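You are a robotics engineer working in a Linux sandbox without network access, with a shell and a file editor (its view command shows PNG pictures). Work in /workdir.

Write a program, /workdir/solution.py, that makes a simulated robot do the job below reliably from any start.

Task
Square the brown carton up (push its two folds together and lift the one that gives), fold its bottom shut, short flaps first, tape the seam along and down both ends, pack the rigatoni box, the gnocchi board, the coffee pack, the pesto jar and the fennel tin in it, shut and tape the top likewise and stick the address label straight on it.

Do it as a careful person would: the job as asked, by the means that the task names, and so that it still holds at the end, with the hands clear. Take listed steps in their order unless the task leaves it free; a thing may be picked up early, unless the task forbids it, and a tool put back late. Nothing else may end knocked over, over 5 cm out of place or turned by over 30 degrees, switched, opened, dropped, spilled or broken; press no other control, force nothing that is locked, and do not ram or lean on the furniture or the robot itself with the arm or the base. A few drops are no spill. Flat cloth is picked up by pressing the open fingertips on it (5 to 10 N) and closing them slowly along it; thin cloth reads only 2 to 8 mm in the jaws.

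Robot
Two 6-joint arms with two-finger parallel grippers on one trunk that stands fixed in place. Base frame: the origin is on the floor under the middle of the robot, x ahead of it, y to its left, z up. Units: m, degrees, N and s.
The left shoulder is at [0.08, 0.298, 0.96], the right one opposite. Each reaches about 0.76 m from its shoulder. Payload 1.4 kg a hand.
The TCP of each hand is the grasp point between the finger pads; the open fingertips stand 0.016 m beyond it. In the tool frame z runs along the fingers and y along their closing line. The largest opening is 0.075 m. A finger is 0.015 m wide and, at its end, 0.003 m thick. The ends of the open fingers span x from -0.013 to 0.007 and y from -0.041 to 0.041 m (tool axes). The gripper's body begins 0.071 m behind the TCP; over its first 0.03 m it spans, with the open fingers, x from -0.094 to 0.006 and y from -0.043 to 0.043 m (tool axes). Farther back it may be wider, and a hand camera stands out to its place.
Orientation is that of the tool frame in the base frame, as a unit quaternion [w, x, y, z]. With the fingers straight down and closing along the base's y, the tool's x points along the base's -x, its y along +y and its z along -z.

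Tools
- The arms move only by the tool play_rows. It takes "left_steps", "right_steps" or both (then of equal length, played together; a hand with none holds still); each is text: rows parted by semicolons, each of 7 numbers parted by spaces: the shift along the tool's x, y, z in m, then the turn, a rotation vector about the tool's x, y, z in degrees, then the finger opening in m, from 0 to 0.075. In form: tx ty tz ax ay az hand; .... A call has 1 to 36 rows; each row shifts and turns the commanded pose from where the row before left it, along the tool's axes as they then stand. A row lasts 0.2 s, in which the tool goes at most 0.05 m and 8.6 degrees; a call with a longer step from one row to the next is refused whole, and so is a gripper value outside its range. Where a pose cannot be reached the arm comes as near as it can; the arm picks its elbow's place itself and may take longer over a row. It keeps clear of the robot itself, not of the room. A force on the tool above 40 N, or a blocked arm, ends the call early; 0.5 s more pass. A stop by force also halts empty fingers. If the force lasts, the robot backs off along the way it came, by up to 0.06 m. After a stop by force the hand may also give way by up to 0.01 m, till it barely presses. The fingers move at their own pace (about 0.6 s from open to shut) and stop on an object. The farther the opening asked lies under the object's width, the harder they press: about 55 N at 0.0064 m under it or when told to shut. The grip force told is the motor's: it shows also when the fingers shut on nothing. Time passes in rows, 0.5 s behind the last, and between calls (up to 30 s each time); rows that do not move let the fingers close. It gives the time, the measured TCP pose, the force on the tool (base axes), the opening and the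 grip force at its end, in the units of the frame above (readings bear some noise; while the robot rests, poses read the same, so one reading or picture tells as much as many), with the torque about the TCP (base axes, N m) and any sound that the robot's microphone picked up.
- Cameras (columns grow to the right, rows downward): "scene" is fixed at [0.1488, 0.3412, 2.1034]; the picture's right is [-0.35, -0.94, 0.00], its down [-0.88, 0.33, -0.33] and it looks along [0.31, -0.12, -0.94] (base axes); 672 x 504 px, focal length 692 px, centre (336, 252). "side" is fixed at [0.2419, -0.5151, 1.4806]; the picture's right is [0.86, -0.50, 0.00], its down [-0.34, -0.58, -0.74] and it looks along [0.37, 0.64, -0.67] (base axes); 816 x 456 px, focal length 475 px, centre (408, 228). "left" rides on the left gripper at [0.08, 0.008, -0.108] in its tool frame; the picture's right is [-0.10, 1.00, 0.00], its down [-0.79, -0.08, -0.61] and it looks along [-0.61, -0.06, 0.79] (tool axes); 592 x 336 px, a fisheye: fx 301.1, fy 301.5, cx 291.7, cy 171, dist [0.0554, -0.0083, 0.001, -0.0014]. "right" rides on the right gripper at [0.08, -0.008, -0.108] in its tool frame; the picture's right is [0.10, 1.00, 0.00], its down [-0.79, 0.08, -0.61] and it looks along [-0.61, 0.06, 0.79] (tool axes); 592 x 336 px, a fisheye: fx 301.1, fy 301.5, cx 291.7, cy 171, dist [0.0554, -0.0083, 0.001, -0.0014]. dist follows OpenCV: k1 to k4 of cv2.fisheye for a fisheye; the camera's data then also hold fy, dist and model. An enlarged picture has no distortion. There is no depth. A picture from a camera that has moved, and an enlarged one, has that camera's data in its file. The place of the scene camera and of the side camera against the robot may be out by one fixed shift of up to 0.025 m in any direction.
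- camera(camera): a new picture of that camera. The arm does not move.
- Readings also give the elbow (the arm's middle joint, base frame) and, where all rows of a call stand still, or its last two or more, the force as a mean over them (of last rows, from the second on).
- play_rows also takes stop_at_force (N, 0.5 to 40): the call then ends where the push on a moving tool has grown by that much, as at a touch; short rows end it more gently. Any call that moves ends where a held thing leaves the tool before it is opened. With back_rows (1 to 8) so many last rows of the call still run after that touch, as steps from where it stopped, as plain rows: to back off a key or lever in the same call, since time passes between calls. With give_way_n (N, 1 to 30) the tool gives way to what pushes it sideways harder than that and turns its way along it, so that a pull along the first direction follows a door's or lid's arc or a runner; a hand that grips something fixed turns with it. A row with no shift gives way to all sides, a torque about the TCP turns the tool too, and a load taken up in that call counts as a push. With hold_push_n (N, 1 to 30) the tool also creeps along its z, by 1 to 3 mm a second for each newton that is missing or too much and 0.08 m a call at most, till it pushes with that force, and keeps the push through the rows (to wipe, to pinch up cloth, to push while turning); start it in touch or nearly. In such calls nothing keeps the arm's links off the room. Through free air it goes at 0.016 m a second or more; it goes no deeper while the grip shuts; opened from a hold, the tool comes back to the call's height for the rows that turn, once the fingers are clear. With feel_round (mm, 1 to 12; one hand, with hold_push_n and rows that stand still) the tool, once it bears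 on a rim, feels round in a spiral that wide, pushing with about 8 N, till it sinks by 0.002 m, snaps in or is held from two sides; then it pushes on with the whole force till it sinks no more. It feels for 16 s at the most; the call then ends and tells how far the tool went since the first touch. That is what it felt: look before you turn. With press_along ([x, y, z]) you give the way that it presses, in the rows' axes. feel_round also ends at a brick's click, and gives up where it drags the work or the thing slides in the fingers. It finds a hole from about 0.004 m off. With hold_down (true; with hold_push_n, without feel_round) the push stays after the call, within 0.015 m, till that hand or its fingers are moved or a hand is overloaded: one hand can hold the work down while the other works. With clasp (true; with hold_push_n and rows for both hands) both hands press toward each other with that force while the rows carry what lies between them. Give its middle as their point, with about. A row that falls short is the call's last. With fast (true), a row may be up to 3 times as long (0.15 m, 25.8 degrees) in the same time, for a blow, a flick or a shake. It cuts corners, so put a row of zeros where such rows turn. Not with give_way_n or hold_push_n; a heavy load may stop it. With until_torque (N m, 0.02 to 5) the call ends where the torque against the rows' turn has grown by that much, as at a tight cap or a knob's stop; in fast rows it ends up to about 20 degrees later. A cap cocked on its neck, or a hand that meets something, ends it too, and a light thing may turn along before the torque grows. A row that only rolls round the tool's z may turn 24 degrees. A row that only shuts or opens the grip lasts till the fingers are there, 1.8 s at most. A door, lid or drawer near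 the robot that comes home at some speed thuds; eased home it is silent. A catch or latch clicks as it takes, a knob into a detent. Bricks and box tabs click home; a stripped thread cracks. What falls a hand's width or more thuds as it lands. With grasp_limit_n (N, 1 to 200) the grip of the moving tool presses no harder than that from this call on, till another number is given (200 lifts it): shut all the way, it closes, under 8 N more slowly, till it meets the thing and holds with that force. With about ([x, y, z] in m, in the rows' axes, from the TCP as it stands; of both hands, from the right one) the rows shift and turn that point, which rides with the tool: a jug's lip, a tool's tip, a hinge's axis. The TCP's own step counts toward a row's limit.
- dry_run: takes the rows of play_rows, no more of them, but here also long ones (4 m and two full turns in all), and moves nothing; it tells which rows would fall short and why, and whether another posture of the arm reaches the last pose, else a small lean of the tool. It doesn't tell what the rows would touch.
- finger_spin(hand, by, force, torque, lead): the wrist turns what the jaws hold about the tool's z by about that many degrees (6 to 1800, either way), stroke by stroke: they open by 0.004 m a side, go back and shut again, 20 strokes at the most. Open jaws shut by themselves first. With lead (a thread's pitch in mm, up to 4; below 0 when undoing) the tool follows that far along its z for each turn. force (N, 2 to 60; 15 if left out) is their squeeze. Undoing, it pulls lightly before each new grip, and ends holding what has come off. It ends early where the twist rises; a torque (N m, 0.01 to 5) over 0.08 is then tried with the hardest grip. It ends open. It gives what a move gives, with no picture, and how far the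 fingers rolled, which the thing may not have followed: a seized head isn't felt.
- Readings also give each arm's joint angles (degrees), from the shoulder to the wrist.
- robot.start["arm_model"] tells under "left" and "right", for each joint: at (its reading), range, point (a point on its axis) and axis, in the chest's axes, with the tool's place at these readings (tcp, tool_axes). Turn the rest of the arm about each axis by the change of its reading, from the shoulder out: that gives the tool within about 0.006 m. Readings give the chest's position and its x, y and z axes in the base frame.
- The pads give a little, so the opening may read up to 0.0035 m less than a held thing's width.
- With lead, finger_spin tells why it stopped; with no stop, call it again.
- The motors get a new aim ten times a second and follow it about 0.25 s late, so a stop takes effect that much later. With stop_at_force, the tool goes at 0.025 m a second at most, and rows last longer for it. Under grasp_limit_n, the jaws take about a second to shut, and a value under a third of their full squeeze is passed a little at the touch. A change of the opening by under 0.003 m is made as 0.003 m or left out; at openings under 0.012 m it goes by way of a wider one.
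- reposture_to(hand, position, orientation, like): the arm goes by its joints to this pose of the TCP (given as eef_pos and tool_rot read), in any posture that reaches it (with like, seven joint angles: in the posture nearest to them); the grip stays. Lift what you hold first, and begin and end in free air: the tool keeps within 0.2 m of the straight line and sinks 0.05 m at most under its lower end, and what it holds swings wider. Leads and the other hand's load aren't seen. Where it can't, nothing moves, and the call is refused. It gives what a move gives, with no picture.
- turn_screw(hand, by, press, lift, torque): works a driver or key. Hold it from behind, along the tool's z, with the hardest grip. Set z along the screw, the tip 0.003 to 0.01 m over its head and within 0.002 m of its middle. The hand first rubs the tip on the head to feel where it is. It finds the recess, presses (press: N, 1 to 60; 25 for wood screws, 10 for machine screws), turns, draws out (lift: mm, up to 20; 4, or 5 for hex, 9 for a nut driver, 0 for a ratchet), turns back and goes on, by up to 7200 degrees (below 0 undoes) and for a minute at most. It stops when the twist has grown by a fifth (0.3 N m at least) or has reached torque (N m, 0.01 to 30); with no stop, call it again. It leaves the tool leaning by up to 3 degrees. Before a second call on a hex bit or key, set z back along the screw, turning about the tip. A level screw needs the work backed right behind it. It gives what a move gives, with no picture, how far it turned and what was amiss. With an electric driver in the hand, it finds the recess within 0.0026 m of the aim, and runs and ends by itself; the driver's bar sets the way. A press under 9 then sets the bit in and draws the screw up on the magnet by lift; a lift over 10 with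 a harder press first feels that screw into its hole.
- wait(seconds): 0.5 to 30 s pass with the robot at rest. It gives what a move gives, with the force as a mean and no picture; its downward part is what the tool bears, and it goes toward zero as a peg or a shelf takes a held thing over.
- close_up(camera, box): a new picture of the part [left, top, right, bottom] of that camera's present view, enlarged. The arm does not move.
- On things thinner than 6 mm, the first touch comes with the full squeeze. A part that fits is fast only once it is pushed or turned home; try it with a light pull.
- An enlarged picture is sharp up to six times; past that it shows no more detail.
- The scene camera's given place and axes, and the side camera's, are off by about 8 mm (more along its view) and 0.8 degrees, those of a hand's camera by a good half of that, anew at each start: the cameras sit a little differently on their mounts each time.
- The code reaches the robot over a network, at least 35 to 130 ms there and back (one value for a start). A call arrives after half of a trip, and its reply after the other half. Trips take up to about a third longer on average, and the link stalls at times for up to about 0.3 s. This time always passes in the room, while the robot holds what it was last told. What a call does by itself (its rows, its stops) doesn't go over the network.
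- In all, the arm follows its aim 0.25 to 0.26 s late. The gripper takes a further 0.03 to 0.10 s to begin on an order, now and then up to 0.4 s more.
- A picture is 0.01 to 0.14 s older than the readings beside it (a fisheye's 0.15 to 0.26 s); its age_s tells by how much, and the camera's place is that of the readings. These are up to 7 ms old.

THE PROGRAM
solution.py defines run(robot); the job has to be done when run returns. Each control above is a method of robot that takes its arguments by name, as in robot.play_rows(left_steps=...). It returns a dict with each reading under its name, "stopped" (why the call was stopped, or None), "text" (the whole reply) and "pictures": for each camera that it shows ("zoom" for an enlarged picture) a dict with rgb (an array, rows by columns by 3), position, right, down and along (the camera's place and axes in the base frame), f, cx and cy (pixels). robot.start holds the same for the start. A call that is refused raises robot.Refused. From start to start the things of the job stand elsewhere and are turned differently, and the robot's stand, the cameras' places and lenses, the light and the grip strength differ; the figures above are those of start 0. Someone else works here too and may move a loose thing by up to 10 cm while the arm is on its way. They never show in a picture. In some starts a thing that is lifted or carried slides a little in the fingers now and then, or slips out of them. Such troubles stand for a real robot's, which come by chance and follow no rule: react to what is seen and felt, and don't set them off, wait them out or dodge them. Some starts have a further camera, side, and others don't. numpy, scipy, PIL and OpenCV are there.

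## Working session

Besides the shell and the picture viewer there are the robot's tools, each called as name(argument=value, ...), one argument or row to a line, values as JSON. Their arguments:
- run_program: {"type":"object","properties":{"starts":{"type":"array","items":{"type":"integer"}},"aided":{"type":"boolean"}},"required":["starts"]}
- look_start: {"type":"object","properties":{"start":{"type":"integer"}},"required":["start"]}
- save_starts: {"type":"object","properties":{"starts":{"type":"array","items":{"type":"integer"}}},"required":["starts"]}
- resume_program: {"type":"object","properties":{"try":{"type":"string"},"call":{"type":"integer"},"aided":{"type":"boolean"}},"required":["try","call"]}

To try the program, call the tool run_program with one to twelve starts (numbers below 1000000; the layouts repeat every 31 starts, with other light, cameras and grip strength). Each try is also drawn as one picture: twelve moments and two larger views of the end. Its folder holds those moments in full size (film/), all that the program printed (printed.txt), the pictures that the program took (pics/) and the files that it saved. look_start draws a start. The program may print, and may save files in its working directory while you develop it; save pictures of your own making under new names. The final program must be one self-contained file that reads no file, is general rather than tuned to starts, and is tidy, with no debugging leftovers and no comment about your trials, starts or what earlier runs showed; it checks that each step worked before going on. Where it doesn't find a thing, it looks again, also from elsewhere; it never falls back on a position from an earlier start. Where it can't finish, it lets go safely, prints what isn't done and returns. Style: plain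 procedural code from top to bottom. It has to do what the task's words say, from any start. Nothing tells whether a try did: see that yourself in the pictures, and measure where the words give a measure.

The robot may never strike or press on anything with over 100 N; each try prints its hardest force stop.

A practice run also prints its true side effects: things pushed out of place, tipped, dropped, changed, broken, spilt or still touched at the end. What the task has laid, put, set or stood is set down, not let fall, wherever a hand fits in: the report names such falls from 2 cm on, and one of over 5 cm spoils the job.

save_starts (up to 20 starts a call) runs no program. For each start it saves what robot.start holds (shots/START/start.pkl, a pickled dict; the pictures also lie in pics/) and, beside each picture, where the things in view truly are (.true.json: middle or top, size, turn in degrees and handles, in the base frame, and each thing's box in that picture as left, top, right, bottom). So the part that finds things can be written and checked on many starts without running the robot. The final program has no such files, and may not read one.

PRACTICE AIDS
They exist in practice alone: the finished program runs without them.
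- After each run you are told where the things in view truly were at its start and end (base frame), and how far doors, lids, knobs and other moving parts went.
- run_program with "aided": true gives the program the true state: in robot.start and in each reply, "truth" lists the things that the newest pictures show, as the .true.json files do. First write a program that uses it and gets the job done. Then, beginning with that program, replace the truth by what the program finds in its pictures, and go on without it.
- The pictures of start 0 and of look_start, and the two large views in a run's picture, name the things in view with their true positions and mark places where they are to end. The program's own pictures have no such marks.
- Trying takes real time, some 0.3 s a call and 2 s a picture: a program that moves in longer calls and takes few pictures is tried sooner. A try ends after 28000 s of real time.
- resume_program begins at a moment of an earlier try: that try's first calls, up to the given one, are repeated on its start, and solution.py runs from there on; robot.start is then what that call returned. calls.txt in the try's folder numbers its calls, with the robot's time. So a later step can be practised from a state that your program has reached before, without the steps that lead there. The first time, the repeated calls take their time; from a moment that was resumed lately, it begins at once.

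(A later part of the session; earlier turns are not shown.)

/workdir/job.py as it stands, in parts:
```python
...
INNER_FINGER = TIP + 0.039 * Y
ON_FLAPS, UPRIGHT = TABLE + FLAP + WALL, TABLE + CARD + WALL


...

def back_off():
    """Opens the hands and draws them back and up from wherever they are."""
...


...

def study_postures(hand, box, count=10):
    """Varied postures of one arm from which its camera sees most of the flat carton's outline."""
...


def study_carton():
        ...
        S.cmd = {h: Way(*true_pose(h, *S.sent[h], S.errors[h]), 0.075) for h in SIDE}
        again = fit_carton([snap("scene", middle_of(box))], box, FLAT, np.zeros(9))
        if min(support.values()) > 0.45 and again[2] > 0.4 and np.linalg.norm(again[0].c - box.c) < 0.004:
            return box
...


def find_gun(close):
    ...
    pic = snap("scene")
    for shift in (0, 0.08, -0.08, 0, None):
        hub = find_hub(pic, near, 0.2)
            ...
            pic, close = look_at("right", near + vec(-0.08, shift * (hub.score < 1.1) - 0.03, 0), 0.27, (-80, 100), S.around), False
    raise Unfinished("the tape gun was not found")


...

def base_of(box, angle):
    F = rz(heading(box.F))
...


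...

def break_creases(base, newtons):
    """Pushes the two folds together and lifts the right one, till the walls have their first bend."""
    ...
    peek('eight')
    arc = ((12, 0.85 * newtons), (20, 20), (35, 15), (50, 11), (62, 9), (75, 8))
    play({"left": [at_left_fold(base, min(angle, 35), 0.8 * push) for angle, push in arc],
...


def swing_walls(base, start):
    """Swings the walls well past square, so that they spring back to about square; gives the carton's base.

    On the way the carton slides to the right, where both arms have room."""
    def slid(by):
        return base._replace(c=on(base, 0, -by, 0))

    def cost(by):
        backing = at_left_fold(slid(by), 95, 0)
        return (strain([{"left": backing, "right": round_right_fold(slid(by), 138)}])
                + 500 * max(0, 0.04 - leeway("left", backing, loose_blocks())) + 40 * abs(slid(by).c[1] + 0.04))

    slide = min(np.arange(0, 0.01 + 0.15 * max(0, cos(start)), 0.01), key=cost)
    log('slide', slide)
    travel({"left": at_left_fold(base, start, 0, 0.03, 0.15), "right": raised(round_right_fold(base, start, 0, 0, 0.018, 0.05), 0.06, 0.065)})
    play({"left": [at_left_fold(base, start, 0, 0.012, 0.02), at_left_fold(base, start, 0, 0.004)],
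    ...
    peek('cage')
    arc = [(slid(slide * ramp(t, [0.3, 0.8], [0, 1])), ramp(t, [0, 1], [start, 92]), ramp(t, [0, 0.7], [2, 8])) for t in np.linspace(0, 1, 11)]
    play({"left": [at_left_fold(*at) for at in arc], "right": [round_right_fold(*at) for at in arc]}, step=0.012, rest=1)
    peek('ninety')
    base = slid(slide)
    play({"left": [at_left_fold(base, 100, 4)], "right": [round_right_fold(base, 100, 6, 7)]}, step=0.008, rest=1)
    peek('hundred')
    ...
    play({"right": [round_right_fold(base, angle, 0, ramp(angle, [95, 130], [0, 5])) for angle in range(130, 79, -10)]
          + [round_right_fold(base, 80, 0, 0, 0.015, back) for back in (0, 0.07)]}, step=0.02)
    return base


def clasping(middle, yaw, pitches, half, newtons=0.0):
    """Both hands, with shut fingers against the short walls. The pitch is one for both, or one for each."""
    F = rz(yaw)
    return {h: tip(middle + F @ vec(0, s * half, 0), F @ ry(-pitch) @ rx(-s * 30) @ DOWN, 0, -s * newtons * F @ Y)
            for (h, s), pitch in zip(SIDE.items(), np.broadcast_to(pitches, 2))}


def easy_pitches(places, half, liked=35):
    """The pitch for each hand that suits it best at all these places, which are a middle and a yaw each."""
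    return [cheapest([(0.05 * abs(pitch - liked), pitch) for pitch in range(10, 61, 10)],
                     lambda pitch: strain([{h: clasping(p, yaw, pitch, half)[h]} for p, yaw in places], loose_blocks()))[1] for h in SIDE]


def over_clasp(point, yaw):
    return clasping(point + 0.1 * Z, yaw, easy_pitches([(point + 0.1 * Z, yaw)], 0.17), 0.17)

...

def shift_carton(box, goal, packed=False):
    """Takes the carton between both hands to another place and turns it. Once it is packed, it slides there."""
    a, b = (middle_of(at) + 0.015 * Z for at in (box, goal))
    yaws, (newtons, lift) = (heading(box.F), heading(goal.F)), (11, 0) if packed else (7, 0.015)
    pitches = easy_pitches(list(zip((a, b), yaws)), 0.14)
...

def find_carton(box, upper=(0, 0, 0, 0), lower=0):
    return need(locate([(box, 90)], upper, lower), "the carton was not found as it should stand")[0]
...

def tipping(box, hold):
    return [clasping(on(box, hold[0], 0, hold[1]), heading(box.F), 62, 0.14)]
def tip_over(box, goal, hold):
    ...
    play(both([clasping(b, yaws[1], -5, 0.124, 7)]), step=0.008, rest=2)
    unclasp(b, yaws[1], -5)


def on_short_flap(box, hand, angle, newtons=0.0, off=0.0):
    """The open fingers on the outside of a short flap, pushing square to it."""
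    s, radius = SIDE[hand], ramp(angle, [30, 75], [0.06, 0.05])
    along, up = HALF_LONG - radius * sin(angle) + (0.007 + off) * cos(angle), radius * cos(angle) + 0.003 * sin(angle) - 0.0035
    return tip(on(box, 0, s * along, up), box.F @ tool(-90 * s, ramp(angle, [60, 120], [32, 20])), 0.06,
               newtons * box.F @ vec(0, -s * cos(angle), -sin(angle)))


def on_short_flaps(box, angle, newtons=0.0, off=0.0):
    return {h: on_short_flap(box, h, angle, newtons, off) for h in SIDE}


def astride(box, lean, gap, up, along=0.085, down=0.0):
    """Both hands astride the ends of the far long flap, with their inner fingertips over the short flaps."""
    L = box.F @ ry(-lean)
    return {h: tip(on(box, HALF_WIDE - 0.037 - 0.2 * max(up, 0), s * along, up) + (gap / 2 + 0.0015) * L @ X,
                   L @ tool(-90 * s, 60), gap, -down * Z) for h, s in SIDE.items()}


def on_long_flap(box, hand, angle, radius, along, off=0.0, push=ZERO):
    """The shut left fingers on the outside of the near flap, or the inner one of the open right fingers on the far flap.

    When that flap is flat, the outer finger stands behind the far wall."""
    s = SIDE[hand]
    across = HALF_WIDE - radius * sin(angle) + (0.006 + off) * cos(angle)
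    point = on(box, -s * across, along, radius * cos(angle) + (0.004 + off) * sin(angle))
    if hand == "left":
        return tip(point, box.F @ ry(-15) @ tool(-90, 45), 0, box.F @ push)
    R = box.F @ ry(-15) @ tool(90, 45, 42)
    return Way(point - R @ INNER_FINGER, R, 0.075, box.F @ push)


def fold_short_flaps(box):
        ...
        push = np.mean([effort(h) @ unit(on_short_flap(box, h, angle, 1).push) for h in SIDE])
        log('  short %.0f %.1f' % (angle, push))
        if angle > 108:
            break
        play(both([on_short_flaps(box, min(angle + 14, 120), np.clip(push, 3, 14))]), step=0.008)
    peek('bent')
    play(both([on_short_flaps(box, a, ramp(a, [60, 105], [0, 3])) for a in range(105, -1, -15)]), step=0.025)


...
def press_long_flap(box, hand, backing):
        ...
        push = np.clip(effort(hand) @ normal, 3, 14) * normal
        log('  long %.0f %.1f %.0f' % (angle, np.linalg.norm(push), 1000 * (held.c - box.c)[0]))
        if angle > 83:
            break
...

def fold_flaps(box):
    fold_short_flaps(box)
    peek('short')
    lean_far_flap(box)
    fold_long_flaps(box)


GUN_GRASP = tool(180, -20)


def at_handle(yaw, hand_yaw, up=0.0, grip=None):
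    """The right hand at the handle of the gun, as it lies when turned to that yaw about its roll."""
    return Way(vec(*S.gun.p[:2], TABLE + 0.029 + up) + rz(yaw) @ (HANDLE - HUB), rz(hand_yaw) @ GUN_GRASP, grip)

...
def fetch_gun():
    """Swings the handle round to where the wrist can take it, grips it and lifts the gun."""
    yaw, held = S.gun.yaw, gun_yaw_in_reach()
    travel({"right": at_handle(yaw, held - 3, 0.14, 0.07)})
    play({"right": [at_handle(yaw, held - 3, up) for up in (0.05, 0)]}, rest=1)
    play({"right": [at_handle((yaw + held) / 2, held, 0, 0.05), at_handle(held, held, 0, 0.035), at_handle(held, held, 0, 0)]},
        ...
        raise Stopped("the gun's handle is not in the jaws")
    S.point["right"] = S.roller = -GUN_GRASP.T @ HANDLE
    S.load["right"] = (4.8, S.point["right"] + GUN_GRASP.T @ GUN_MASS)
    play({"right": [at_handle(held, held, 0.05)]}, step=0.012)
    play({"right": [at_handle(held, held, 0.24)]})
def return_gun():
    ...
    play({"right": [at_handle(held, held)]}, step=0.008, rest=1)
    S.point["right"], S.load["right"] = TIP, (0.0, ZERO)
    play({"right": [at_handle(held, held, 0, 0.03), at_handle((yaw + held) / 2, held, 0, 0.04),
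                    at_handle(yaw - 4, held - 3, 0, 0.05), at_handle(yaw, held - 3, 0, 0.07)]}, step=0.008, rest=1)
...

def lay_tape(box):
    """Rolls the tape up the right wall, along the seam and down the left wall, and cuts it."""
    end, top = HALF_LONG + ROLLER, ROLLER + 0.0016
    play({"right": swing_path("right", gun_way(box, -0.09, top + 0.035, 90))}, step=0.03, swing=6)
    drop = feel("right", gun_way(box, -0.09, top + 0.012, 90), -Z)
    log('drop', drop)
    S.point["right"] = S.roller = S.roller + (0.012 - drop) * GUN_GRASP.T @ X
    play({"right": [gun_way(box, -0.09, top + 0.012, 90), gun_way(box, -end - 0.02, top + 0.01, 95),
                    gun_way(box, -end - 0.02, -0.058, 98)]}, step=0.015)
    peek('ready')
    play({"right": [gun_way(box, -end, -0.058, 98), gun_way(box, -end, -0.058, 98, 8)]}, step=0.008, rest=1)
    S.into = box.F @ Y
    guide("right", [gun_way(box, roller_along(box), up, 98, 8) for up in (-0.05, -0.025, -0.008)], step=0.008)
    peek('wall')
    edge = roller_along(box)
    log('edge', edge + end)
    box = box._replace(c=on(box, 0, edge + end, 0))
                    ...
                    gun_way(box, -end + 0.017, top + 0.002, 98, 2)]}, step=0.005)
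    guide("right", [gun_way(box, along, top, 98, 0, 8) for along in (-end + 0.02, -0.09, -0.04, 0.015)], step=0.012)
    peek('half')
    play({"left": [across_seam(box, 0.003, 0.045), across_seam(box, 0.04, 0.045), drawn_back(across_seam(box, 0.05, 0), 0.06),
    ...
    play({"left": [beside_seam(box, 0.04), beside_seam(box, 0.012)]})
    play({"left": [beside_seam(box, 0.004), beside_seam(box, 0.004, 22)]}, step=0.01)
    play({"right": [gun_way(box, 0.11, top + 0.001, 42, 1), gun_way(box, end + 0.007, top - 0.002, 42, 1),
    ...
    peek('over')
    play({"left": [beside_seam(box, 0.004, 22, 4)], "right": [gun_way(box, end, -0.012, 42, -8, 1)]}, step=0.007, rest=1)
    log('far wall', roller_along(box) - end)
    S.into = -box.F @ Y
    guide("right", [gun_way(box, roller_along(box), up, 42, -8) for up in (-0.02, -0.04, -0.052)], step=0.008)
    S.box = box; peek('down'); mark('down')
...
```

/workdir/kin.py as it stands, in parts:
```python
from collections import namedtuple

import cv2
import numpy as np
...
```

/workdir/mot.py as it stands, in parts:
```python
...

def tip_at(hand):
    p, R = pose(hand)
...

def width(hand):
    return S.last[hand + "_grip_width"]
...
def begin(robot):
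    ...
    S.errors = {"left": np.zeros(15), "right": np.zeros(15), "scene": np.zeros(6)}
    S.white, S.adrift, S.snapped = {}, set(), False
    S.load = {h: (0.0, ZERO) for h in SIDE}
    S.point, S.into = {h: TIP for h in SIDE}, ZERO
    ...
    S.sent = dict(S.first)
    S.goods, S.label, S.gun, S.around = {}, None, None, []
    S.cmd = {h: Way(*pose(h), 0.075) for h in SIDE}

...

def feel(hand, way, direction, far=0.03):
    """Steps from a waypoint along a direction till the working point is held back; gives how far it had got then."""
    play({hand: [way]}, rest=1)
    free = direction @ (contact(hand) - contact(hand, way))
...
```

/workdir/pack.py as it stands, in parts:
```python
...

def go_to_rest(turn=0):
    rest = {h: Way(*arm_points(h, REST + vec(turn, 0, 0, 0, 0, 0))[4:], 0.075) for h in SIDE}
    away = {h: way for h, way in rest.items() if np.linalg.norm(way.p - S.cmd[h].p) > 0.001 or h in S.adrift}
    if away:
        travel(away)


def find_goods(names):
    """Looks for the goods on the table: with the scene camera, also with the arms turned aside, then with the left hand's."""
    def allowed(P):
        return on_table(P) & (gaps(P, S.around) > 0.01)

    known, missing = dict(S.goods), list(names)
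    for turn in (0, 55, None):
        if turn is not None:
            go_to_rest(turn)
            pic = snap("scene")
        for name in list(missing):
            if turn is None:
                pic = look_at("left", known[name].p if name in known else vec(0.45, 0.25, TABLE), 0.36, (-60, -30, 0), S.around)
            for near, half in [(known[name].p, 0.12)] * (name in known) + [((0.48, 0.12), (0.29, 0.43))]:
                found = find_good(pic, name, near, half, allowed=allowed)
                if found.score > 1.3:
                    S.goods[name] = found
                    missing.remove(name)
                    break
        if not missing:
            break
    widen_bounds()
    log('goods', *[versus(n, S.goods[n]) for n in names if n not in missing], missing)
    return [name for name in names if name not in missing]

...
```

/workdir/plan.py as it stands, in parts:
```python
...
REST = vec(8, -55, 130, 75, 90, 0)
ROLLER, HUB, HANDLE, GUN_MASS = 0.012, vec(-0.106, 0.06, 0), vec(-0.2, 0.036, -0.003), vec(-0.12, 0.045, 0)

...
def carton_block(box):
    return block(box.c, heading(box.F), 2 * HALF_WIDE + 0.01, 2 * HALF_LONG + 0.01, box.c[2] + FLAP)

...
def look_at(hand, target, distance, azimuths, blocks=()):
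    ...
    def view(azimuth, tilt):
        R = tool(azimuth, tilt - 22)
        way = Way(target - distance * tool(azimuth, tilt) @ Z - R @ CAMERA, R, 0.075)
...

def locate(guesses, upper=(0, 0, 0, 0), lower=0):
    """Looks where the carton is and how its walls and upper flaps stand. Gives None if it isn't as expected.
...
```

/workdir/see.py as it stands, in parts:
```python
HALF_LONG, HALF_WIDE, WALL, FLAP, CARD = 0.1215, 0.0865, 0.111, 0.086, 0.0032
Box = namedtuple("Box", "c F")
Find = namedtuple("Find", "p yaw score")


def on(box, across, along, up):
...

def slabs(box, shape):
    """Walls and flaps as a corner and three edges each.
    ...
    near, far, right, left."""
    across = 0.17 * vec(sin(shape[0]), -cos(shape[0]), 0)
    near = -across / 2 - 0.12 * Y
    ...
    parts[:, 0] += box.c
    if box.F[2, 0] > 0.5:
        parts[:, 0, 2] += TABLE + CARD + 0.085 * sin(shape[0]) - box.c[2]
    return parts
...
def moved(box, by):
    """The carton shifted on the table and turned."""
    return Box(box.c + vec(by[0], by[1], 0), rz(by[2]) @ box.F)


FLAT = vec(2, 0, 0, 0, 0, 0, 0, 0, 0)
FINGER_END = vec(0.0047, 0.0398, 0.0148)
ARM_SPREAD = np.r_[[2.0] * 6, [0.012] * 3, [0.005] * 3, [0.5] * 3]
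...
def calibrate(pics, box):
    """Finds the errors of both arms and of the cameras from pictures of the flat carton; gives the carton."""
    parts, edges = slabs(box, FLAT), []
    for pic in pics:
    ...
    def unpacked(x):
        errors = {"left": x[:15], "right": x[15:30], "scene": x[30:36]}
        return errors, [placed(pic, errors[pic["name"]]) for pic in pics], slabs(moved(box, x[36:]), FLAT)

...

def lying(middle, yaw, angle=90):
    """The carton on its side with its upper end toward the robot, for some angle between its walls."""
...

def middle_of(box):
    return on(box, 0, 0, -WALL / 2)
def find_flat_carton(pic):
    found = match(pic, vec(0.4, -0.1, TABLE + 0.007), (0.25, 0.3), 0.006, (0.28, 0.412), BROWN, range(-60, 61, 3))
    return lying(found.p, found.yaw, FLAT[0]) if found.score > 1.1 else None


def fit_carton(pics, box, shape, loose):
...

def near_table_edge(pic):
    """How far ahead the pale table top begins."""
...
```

View /workdir/v/m.png

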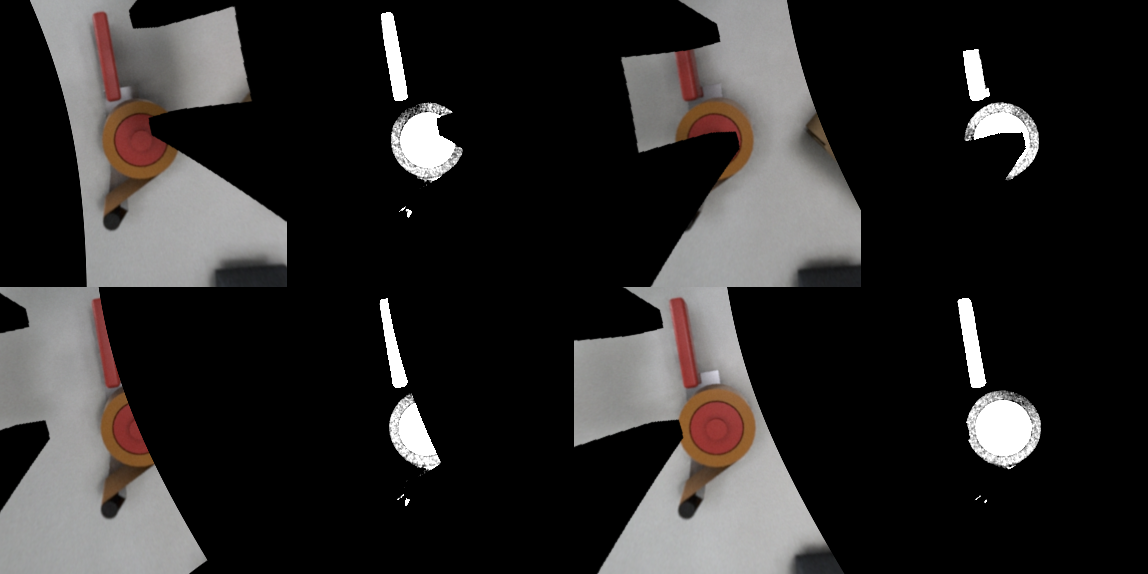

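```bash
cd /workdir && mkdir -p bak1 && cp kin.py mot.py see.py plan.py job.py pack.py dev.py f3.py bak1/ && python3 - <<'E'
def edit(f,pairs):
    s=open(f).read()
    for a,b in pairs:
        if isinstance(a,tuple):
            i=s.index(a[0]); j=s.index(a[1],i) if a[1] else len(s); s=s[:i]+b+s[j:]
        else:
            assert s.count(a)==1,(f,a,s.count(a)); s=s.replace(a,b)
    open(f,'w').write(s)
open('ed.py','w').write('''def edit(f,pairs):
    s=open(f).read()
    for a,b in pairs:
        if isinstance(a,tuple):
            i=s.index(a[0]); j=s.index(a[1],i) if a[1] else len(s); s=s[:i]+b+s[j:]
        else:
            assert s.count(a)==1,(f,a,s.count(a)); s=s.replace(a,b)
    open(f,'w').write(s)
''')
edit('mot.py',[
('    S.white, S.adrift, S.snapped = {}, set(), False\n','    S.white, S.adrift, S.sources, S.snapped = {}, set(), {}, False\n'),
('    S.goods, S.label, S.gun, S.around = {}, None, None, []\n','    S.goods, S.packed, S.label, S.gun, S.around = {}, [], None, None, []\n'),
(('\n\ndef feel(',None),''),
(('def tip_at(','def width('),''),
])
edit('see.py',[
('Box = namedtuple("Box", "c F")\n','''OPEN, SPRUNG, SHUT = (0, 0, 0, 0), (52, 52, 88, 88), (90, 90, 90, 90)
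Box = namedtuple("Box", "c F upper lower angle", defaults=(OPEN, OPEN, 90))
'''),
(('def slabs(box, shape):','    across = 0.17'),'''def shape_of(box):
    """The angle between the walls, then how far the upper and the lower flaps are folded in: near, far, right, left."""
    return vec(box.angle, *box.upper, *box.lower)


def is_lying(box):
    return box.F[2, 0] > 0.5


def slabs(box, bent=0.0):
    """Walls and flaps as a corner and three edges each."""
    shape = shape_of(box) + bent
'''),
('    if box.F[2, 0] > 0.5:\n','    if is_lying(box):\n'),
('return Box(box.c + vec(by[0], by[1], 0), rz(by[2]) @ box.F)','return box._replace(c=box.c + vec(by[0], by[1], 0), F=rz(by[2]) @ box.F)'),
('FLAT = vec(2, 0, 0, 0, 0, 0, 0, 0, 0)\n',''),
('slabs(box, FLAT), []','slabs(box), []'),
('slabs(moved(box, x[36:]), FLAT)','slabs(moved(box, x[36:]))'),
(('def lying(','def middle_of('),'''def lying(middle, yaw, angle=90, lower=OPEN):
    """The carton on its side with its upper end toward the robot, for some angle between its walls."""
    F = rz(yaw) @ ry(-90)
    return Box(vec(middle[0], middle[1], TABLE + CARD + 0.085 * sin(angle)) + WALL / 2 * F @ Z, F, OPEN, lower, angle)


def standing(middle, yaw, upper=OPEN, lower=OPEN):
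    return Box(vec(middle[0], middle[1], TABLE + WALL + (FLAP if lower == OPEN else CARD)), rz(yaw), upper, lower)


'''),
('lying(found.p, found.yaw, FLAT[0])','lying(found.p, found.yaw, 2)'),
(('def fit_carton(','def near_table_edge'),'''def fit_carton(pics, box):
    """Fits the carton to its outline in the pictures. Gives the share of the outline that agrees, the carton and its shape."""
    def misfit(x):
        parts = slabs(moved(box, x), x[3:])
        return np.concatenate([edge_misfit(pic, parts, found) / scale for pic, found, scale in zip(pics, edges, pixels)])

    pixels = [0.001 * pic["f"] / np.linalg.norm(middle_of(box) - pic["position"]) for pic in pics]
    loose = np.r_[8.0 * (box.lower != SHUT), [3.0 + 17 * (0 < a < 90) for a in box.upper], [2.0 * (box.lower == OPEN)] * 4]
    x, spread = np.zeros(12), np.r_[0.02, 0.02, 8.0, loose] / 5 + 1e-6
    for millimetres in (45, 35, 25, 16, 10, 7, 5):
        edges = [card_edges(pic, slabs(moved(box, x), x[3:]), max(3.0, millimetres * scale)) for pic, scale in zip(pics, pixels)]
        x = adjust(misfit, x, spread, max(1.5, millimetres / 5), 2)
    return Fit((np.abs(misfit(x)) < 3).sum() / (1 + sum(found[4] for found in edges)), moved(box, x), shape_of(box) + x[3:])


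'''),
('Find = namedtuple("Find", "p yaw score")\n','Find = namedtuple("Find", "p yaw score")\nFit = namedtuple("Fit", "support box shape")\n'),
])
edit('plan.py',[
('vec(-0.106, 0.06, 0), vec(-0.2, 0.036, -0.003), vec(-0.12, 0.045, 0)','vec(-0.099, 0.06, 0), vec(-0.193, 0.036, -0.003), vec(-0.113, 0.045, 0)'),
('tool(azimuth, tilt - 22)','tool(azimuth, tilt - 17)'),
('''    return block(box.c, heading(box.F), 2 * HALF_WIDE + 0.01, 2 * HALF_LONG + 0.01, box.c[2] + FLAP)''',
 '''    return block(box.c, heading(box.F), 2 * HALF_WIDE + 0.01, 2 * HALF_LONG + 0.01, box.c[2] + FLAP * cos(min(box.upper)))'''),
(('def locate(',None),'''def go_to_rest(turn=0):
    rest = {h: Way(*arm_points(h, REST + vec(turn, 0, 0, 0, 0, 0))[4:], 0.075) for h in SIDE}
    away = {h: way for h, way in rest.items() if np.linalg.norm(way.p - S.cmd[h].p) > 0.001 or h in S.adrift}
    if away:
        travel(away)


def best_fit(pics, guesses, reach):
    """The best fit that begins at one of the guesses or, while none is good, within the reach of them."""
    steps = np.arange(-reach, reach + 0.01, 0.06)
    shifts = sorted(((x, y, 0) for x in steps for y in steps), key=np.linalg.norm) + [(0, 0, 20), (0, 0, -20)]
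    fits = []
    for shift in shifts:
        fits += [fit_carton(pics, moved(box, shift)) for box in guesses]
        if max(fit.support for fit in fits) > 0.6:
            break
    return max(fits, key=lambda fit: fit.support)


def locate(*guesses):
    """Looks where the carton is and how it stands. If it isn't near a guess, looks for it with the arms out of the way."""
    for _ in range(2):
        watch(guesses[0])
        fit = best_fit(carton_pictures(guesses[0]), guesses, 0.06)
        if fit.support > 0.42:
            S.around = [carton_block(fit.box)]
            return fit
        go_to_rest()
        guesses = [best_fit([snap("scene", middle_of(guesses[0]), 0.4)], guesses, 0.18).box]
    raise Unfinished("the carton is not to be seen as it should stand")
'''),
])
edit('job.py',[
('ON_FLAPS, UPRIGHT = TABLE + FLAP + WALL, TABLE + CARD + WALL\n',''),
(('def back_off():','def study_postures'),'''def put_back(hand):
    """Sets what the hand holds down where it was taken."""
    source, here = S.sources[hand], Way(*pose(hand), 0)
    if np.linalg.norm((source.p - here.p)[:2]) > 0.03:
        high = max(here.p[2] + 0.08, 1.0 if hand == "right" else 0.85)
        play({hand: [raised(here, high - here.p[2])]}, step=0.015)
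        play({hand: swing_path(hand, raised(source, high - source.p[2]))}, step=0.02, swing=5)
    play({hand: [raised(source, 0.02)]}, step=0.02)
    play({hand: [source]}, step=0.008, rest=1)


def back_off():
    """Puts back what the hands hold, opens them and draws them back and up."""
    call("wait", seconds=1)
    for hand in SIDE:
        with suppress(Stopped):
            if hand in S.sources and width(hand) > 0.015:
                put_back(hand)
        unload(hand)
        way = Way(*pose(hand), max(S.cmd[hand].grip, min(0.075, width(hand) + 0.015)))
        with suppress(Stopped):
            if np.linalg.norm(way.p - arm_points(hand, REST)[4]) > 0.1:
                play({hand: [S.cmd[hand]._replace(grip=way.grip)]}, rest=2)
                play({hand: [drawn_back(way, 0.04), raised(drawn_back(way, 0.07), max(0.02, 0.96 - way.p[2]))]}, step=0.015)


def unload(hand):
    S.point[hand], S.load[hand] = TIP, (0.0, ZERO)
    S.sources.pop(hand, None)


def tried(action, *args):
    """Runs an action; if a move of it is stopped, the hands back off."""
    try:
        action(*args)
        return True
    except Stopped as why:
        print("Stopped:", why)
        back_off()
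        return False


'''),
('''fit_carton([snap("scene", middle_of(box))], box, FLAT, np.zeros(9))
        if min(support.values()) > 0.45 and again[2] > 0.4 and np.linalg.norm(again[0].c - box.c) < 0.004:''',
 '''fit_carton([snap("scene", middle_of(box))], box)
        if min(support.values()) > 0.45 and again.support > 0.4 and np.linalg.norm(again.box.c - box.c) < 0.004:'''),
(('    for shift in (0, 0.08, -0.08, 0, None):','    raise Unfinished("the tape gun'),'''    for shift in (0, 0, 0.08, -0.08, 0, None):
        hub = find_hub(pic, near, 0.2)
        handle = find_handle(pic, hub.p)
        log('gun %.2f %.2f' % (hub.score, handle.score))
        if hub.score > 0.8:
            near = hub.p
        if hub.score > 0.9 and handle.score > 1.1 and not close:
            return Find(handle.p + rz(handle.yaw) @ vec(0.128, 0.024, 0), handle.yaw, handle.score)
        if shift is not None:
            pic, close = look_at("right", near + vec(-0.07, shift * (hub.score < 0.8) - 0.012, 0), 0.29, (-80, 100), S.around), False
'''),
(('def base_of(','def break_creases'),'''def base_of(box):
    F = rz(heading(box.F))
    return Box(middle_of(box) * vec(1, 1, 0) + TABLE * Z + 0.085 * cos(box.angle) * F @ Y, F)


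def lying_on(base, angles):
    return [lying(on(base, 0, -0.085 * cos(angle), 0), heading(base.F), angle) for angle in angles]


'''),
(("    arc = ((12, 0.85 * newtons), (20, 20)","def swing_walls"),'''    arc = ((12, 0.85 * newtons), (20, 0.6 * newtons), (35, 15), (50, 11), (62, 9), (75, 8))
    play({"left": [at_left_fold(base, min(angle, 35), 0.8 * push) for angle, push in arc],
          "right": [at_right_fold(base, *at) for at in arc]}, step=0.012, rest=4)
    peek('eighty')
    gave = np.linalg.norm(contact("right") - contact("right", S.cmd["right"])) < 0.03
    back = ((60, 5), (45, 3), (30, 1), (20, 0, 0.006, 0.01)) if gave else ((35, 10), (15, 10), (2, 10), (2, 0, 0.006, 0.01))
    play({"left": [at_left_fold(base, 35, push) for push in ((5, 3, 1) if gave else (10, 10, 10))] + [at_left_fold(base, 30, 0, 0.008, 0.01)],
          "right": [at_right_fold(base, *at) for at in back]}, step=0.02)
    play({h: [raised(S.cmd[h], 0.13)] for h in SIDE})


'''),
('''def swing_walls(base, start):
    """Swings the walls well past square, so that they spring back to about square; gives the carton's base.

    On the way the carton slides to the right, where both arms have room."""
    def slid(by):
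        return base._replace(c=on(base, 0, -by, 0))

    def cost(by):
        backing = at_left_fold(slid(by), 95, 0)
        return (strain([{"left": backing, "right": round_right_fold(slid(by), 138)}])
                + 500 * max(0, 0.04 - leeway("left", backing, loose_blocks())) + 40 * abs(slid(by).c[1] + 0.04))

    slide = min(np.arange(0, 0.01 + 0.15 * max(0, cos(start)), 0.01), key=cost)
    log('slide', slide)
''','''def roomy_base(base, start):
    """Where the carton should slide to while its walls are swung, so that both arms have room."""
    def cost(slid):
        backing = at_left_fold(slid, 95, 0)
        return (strain([{"left": backing, "right": round_right_fold(slid, 138)}])
                + 500 * max(0, 0.04 - leeway("left", backing, loose_blocks())) + 40 * abs(slid.c[1] + 0.04))

    return min((base._replace(c=on(base, 0, -by, 0)) for by in np.arange(0, 0.01 + 0.15 * max(0, cos(start)), 0.01)), key=cost)


def swing_walls(base, start, end):
    """Swings the walls well past square, so that they spring back to about square, while the base slides to the end."""
'''),
('''    arc = [(slid(slide * ramp(t, [0.3, 0.8], [0, 1])), ramp(t, [0, 1], [start, 92]), ramp(t, [0, 0.7], [2, 8])) for t in np.linspace(0, 1, 11)]
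''','''    arc = [(base._replace(c=base.c + ramp(t, [0.3, 0.8], [0, 1]) * (end.c - base.c)), ramp(t, [0, 1], [start, 92]), ramp(t, [0, 0.7], [2, 8]))
           for t in np.linspace(0, 1, 11)]
'''),
('    base = slid(slide)\n','    base = end\n'),
('''for back in (0, 0.07)]}, step=0.02)
    return base
''','''for back in (0, 0.07)]}, step=0.02)


def square_up(box):
    forces = iter((38, 42, 46, 46))
    for _ in range(7):
        base = base_of(box)
        if box.angle < 10:
            tried(break_creases, base, need(next(forces, 0), "the folds do not give"))
            fit = locate(*lying_on(base, (20, 2, 35)))
        else:
            end = roomy_base(base, box.angle)
            tried(swing_walls, base, box.angle, end)
            fit = locate(*lying_on(end, (88, 65, 45)), box)
        box = lying(middle_of(fit.box), heading(fit.box.F), max(2.0, fit.shape[0]))
        if 72 < box.angle < 108:
            return lying(middle_of(box), heading(box.F))
    raise Unfinished("the walls do not stay square")
'''),
('def shift_carton(box, goal, packed=False):','def shift_carton(box, goal):'),
('(11, 0) if packed else','(11, 0) if S.packed else'),
(('def find_carton(','def tipping('),'''def bring_carton(box, goal):
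    """Shifts the carton till it is seen at the goal."""
    for _ in range(3):
        if np.linalg.norm(box.c - goal.c) < 0.02 and abs(heading(box.F) - heading(goal.F)) < 5:
            break
        box = locate(*[goal] if tried(shift_carton, box, goal) else [box, goal]).box
    return box


'''),
('''    unclasp(b, yaws[1], -5)
''','''    unclasp(b, yaws[1], -5)


def stand_on_flaps(box):
    """Stands the squared carton on its top flaps, with its bottom up."""
    hold = (0, 0.03 - WALL / 2)
    for _ in range(3):
        if strain(tipping(box, hold), loose_blocks()) > 4:
            box = bring_carton(box, free_spot(lying((0.43, -0.05), 0), lambda at: tipping(at, hold)))
        goal = free_spot(standing((0.42, -0.04), 0), folding, (0, -10, 10))
        tried(tip_over, box, goal, hold)
        box = locate(goal, lying(on(goal, 0.03, 0, 0), heading(goal.F)), box).box
        if not is_lying(box):
            return box
    raise Unfinished("the carton does not stand")


def turn_upright(box):
    """Turns the carton onto its taped bottom, a quarter turn at a time."""
    first, second = (-0.03, -0.006 - WALL / 2), (0, 0.035 - WALL / 2)
    for _ in range(5):
        if is_lying(box):
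            goal = free_spot(standing((0.43, -0.17), 0, lower=SHUT), lambda at: packing(at) + holding(at))
            tried(tip_over, box, goal, second)
            box = locate(goal, lying(on(goal, 0.03, 0, 0), heading(goal.F), lower=SHUT), box).box
        else:
            if strain(tipping(box, first), loose_blocks()) > 4:
                box = bring_carton(box, free_spot(standing((0.44, -0.08), 0, SHUT), lambda at: tipping(at, first) + holding(at)))
            goal = free_spot(lying((0.44, -0.08), 0, lower=SHUT), lambda at: tipping(at, second))
            tried(tip_over, box, Box(on(goal, 0, 0, -WALL), goal.F @ ry(180)), first)
            box = locate(goal, standing(on(goal, 0, 0, -0.02), heading(goal.F), lower=SHUT), box).box
        if box.lower == SHUT and not is_lying(box):
            return bring_carton(box, free_spot(standing((0.43, -0.17), 0, lower=SHUT), lambda at: packing(at) + holding(at)))
    raise Unfinished("the carton does not get onto its bottom")
'''),
('''        log('  short %.0f %.1f' % (angle, push))
''',''),
('''np.clip(push, 3, 14))]), step=0.008)
''','''np.clip(push, 3, 14))]), step=0.008)
    else:
        raise Stopped("the short flaps do not go down")
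'''),
('''        log('  long %.0f %.1f %.0f' % (angle, np.linalg.norm(push), 1000 * (held.c - box.c)[0]))
''',''),
(('def fold_flaps(box):','GUN_GRASP ='),'''def fold_flaps(box):
    """Folds the upper flaps in, the short ones first. The long ones spring back part of the way."""
    box, far = bring_carton(box, free_spot(standing((0.42, -0.04 - 0.02 * bool(S.packed)), 0, lower=box.lower), folding, (0, -10, 10))), 0
    for _ in range(3):
        if far > 18 or tried(fold_short_flaps, box) and tried(lean_far_flap, box):
            tried(fold_long_flaps, box)
        _, box, (_, near, far, *_) = locate(*(box._replace(upper=upper) for upper in (SPRUNG, (5, 40, 88, 88), (5, 5, 25, 25))))
        if min(near, far) > 35:
            return box._replace(upper=SPRUNG)
    raise Unfinished("the flaps do not stay folded")


'''),
('''    yaw, held = S.gun.yaw, gun_yaw_in_reach()
    travel({"right": at_handle(yaw, held - 3, 0.14, 0.07)})
''','''    S.gun = find_gun(True)
    yaw, held = S.gun.yaw, gun_yaw_in_reach()
    travel({"right": at_handle(yaw, held - 3, 0.14, 0.07)}, rest=1)
    seen = find_handle(snap("right"), S.gun.p)
    log('handle %.2f' % seen.score, ((seen.p - S.gun.p) @ rz(yaw) * 1000 + vec(128, 24, 0))[:2].round(0), wrap(seen.yaw - yaw))
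'''),
('''    S.point["right"] = S.roller = -GUN_GRASP.T @ HANDLE
    S.load''','''    S.point["right"] = S.roller = -GUN_GRASP.T @ HANDLE
    S.sources["right"] = S.cmd["right"]
    S.load'''),
('''    S.point["right"], S.load["right"] = TIP, (0.0, ZERO)
    play({"right": [at_handle(held, held, 0, 0.03)''','''    unload("right")
    play({"right": [at_handle(held, held, 0, 0.03)'''),
(('def lay_tape(box):',"    peek('ready')"),'''def lay_tape(box):
    """Rolls the tape up the right wall, along the seam and down the left wall, and cuts it."""
    end, top = HALF_LONG + ROLLER, ROLLER + 0.0016
    hold_flaps(box)
    play({"right": swing_path("right", gun_way(box, -end - 0.02, top + 0.03, 92))}, step=0.03, swing=6)
    play({"right": [gun_way(box, -end - 0.02, -0.058, 98)]}, step=0.015)
'''),
('for up in (-0.05, -0.025, -0.008)]','for up in (-0.05, -0.028, -0.011)]'),
('''    guide("right", [gun_way(box, along, top, 98, 0, 8) for along in (-end + 0.02, -0.09, -0.04, 0.015)], step=0.012)
''','''    guide("right", [gun_way(box, along, top, 98, 0, 8) for along in (-end + 0.02, -0.09)], step=0.012, rest=1)
    sunk = on(box, 0, 0, top)[2] - contact("right")[2]
    log('sunk %.0f' % (1000 * sunk))
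    S.point["right"] = S.roller = S.roller - sunk * GUN_GRASP.T @ X
    guide("right", [gun_way(box, along, top, 98, 0, 8) for along in (-0.04, 0.015)], step=0.012)
'''),
("log('edge', edge + end)","log('edge %.0f' % (1000 * (edge + end)))"),
('beside_seam(box, 0.004, 22)]','beside_seam(box, 0.004, 25)]'),
('beside_seam(box, 0.004, 22, 4)], "right": [gun_way(box, end, -0.012, 42, -8, 1)]','beside_seam(box, 0.004, 25, 3)], "right": [gun_way(box, end, -0.012, 42, -6, 1)]'),
("log('far wall', roller_along(box) - end)","log('far wall %.0f' % (1000 * (roller_along(box) - end)))"),
(('    guide("right", [gun_way(box, roller_along(box), up, 42, -8)',None),'''    guide("right", [gun_way(box, roller_along(box), up, 42, -6) for up in (-0.02, -0.04, -0.054)], step=0.008)
    peek('down')
    cut_tape(box)


def cut_tape(box):
    """Tips the gun till its blade is heard to go through the tape, and takes both hands off the carton."""
    S.snapped, wall = False, roller_along(box)
    for off, up, slope, push in ((0.002, -0.056, 52, 4), (0.004, -0.058, 58, 2), (0.008, -0.06, 64, 0), (0.014, -0.062, 70, 0),
                                 (0.035, -0.07, 70, 0), (0.06, -0.075, 70, 0)):
        play({"right": [gun_way(box, wall + off, up, slope, -push)]}, step=0.006, swing=4, rest=1)
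        if S.snapped:
            break
    else:
        raise Stopped("the tape is not cut")
    log('cut', slope, '%.0f' % (1000 * (wall - HALF_LONG - ROLLER)))
    play({"right": [gun_way(box, wall + max(off, 0.04), up + 0.01, 42), gun_way(box, wall + 0.05, 0.05, 50)]}, step=0.015)
    play({"left": [beside_seam(box, 0.004), beside_seam(box, 0.05), raised(drawn_back(beside_seam(box, 0.05), 0.15), 0.05)]})
    play({"right": [gun_way(box, 0.05, 0.1, 70)]})


def tape_seam(box):
    """Tapes the upper seam and puts the gun back. The tape holds if the flaps then stay flat."""
    for _ in range(3):
        box = bring_carton(box, free_spot(standing((0.42, -0.12), 50, SPRUNG, box.lower), lambda at: taping(at) + holding(at), (0, 4)))
        mark('turn%d' % bool(S.packed))
        laid = tried(fetch_gun) and tried(lay_tape, box)
        if laid:
            tried(return_gun)
        box = locate(box._replace(upper=SHUT), box).box
        inspect(box, 'tape%d' % bool(S.packed))
        if box.upper == SHUT:
            return box
    raise Unfinished("the tape does not hold the flaps")
'''),
])
edit('kin.py',[('from collections import namedtuple\n','from collections import namedtuple\nfrom contextlib import suppress\n')])
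E
cat > a3.py <<'E'
exec(open('ana.py').read())
for f in sorted(glob.glob('runs/054_*/hover_*.pkl')):
    p,name,at,g,t=pickle.load(open(f,'rb')); pic=dict(p,rgb=cv2.imdecode(p['rgb'],cv2.IMREAD_UNCHANGED).astype(np.float32)); at=Find(*at)
    s=[]
    for d in [(0,0)]+[r*vec(cos(a),sin(a)) for r in (0.03,0.06) for a in (0,90,180,270)]:
        e=at.p+vec(*d,0); r=find_good(pic,name,e,0.03); s.append('%.2f/%.0f'%(r.score,1000*np.linalg.norm(r.p-e)))
    out(f[-13:-4],p['name'][0],name[:3],*s)
E
python3 a3.py
```

```text
hover_262 l pes 1.70/5 1.71/33 1.70/26 1.70/27 1.71/34 0.45/27 0.68/42 0.85/34 0.18/29
hover_275 r pes 1.61/8 1.61/25 1.61/36 1.61/36 1.61/25 0.44/25 0.19/41 0.37/22 0.26/16
hover_291 l fen 1.32/4 1.30/32 1.32/28 1.32/27 1.32/33 0.16/32 0.72/28 0.50/47 0.55/33
hover_304 r fen 1.04/6 1.04/26 1.05/35 1.04/35 1.04/26 0.37/54 0.18/30 0.53/22 0.33/20
hover_320 l cof 1.65/1 1.65/29 1.66/28 1.64/30 1.64/32 0.59/37 1.18/45 0.68/49 1.03/44
hover_333 r cof 1.22/4 1.23/29 1.21/35 1.22/31 1.23/25 0.71/45 0.65/47 0.90/40 0.71/48
hover_349 l gno 1.49/2 1.49/31 1.49/28 1.49/30 1.49/33 0.46/22 1.07/44 0.84/45 1.12/45
hover_362 r gno 1.36/4 1.36/30 1.35/34 1.36/30 1.36/26 0.88/43 0.53/38 1.21/40 0.78/49
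hover_378 l rig 1.58/3 1.58/30 1.58/27 1.59/30 1.58/33 0.80/44 1.29/44 0.50/45 1.27/44
hover_391 r rig 1.25/3 1.25/30 1.25/33 1.24/30 1.24/33 0.89/45 0.59/29 1.18/44 0.49/43
hover_231 l rig 1.43/5 1.43/34 1.42/32 1.43/26 1.43/28 0.52/49 1.22/40 0.67/44 1.21/44
hover_249 r rig 1.19/5 1.19/29 1.19/36 1.19/33 1.19/26 1.12/42 0.43/26 0.89/44 0.48/22
```

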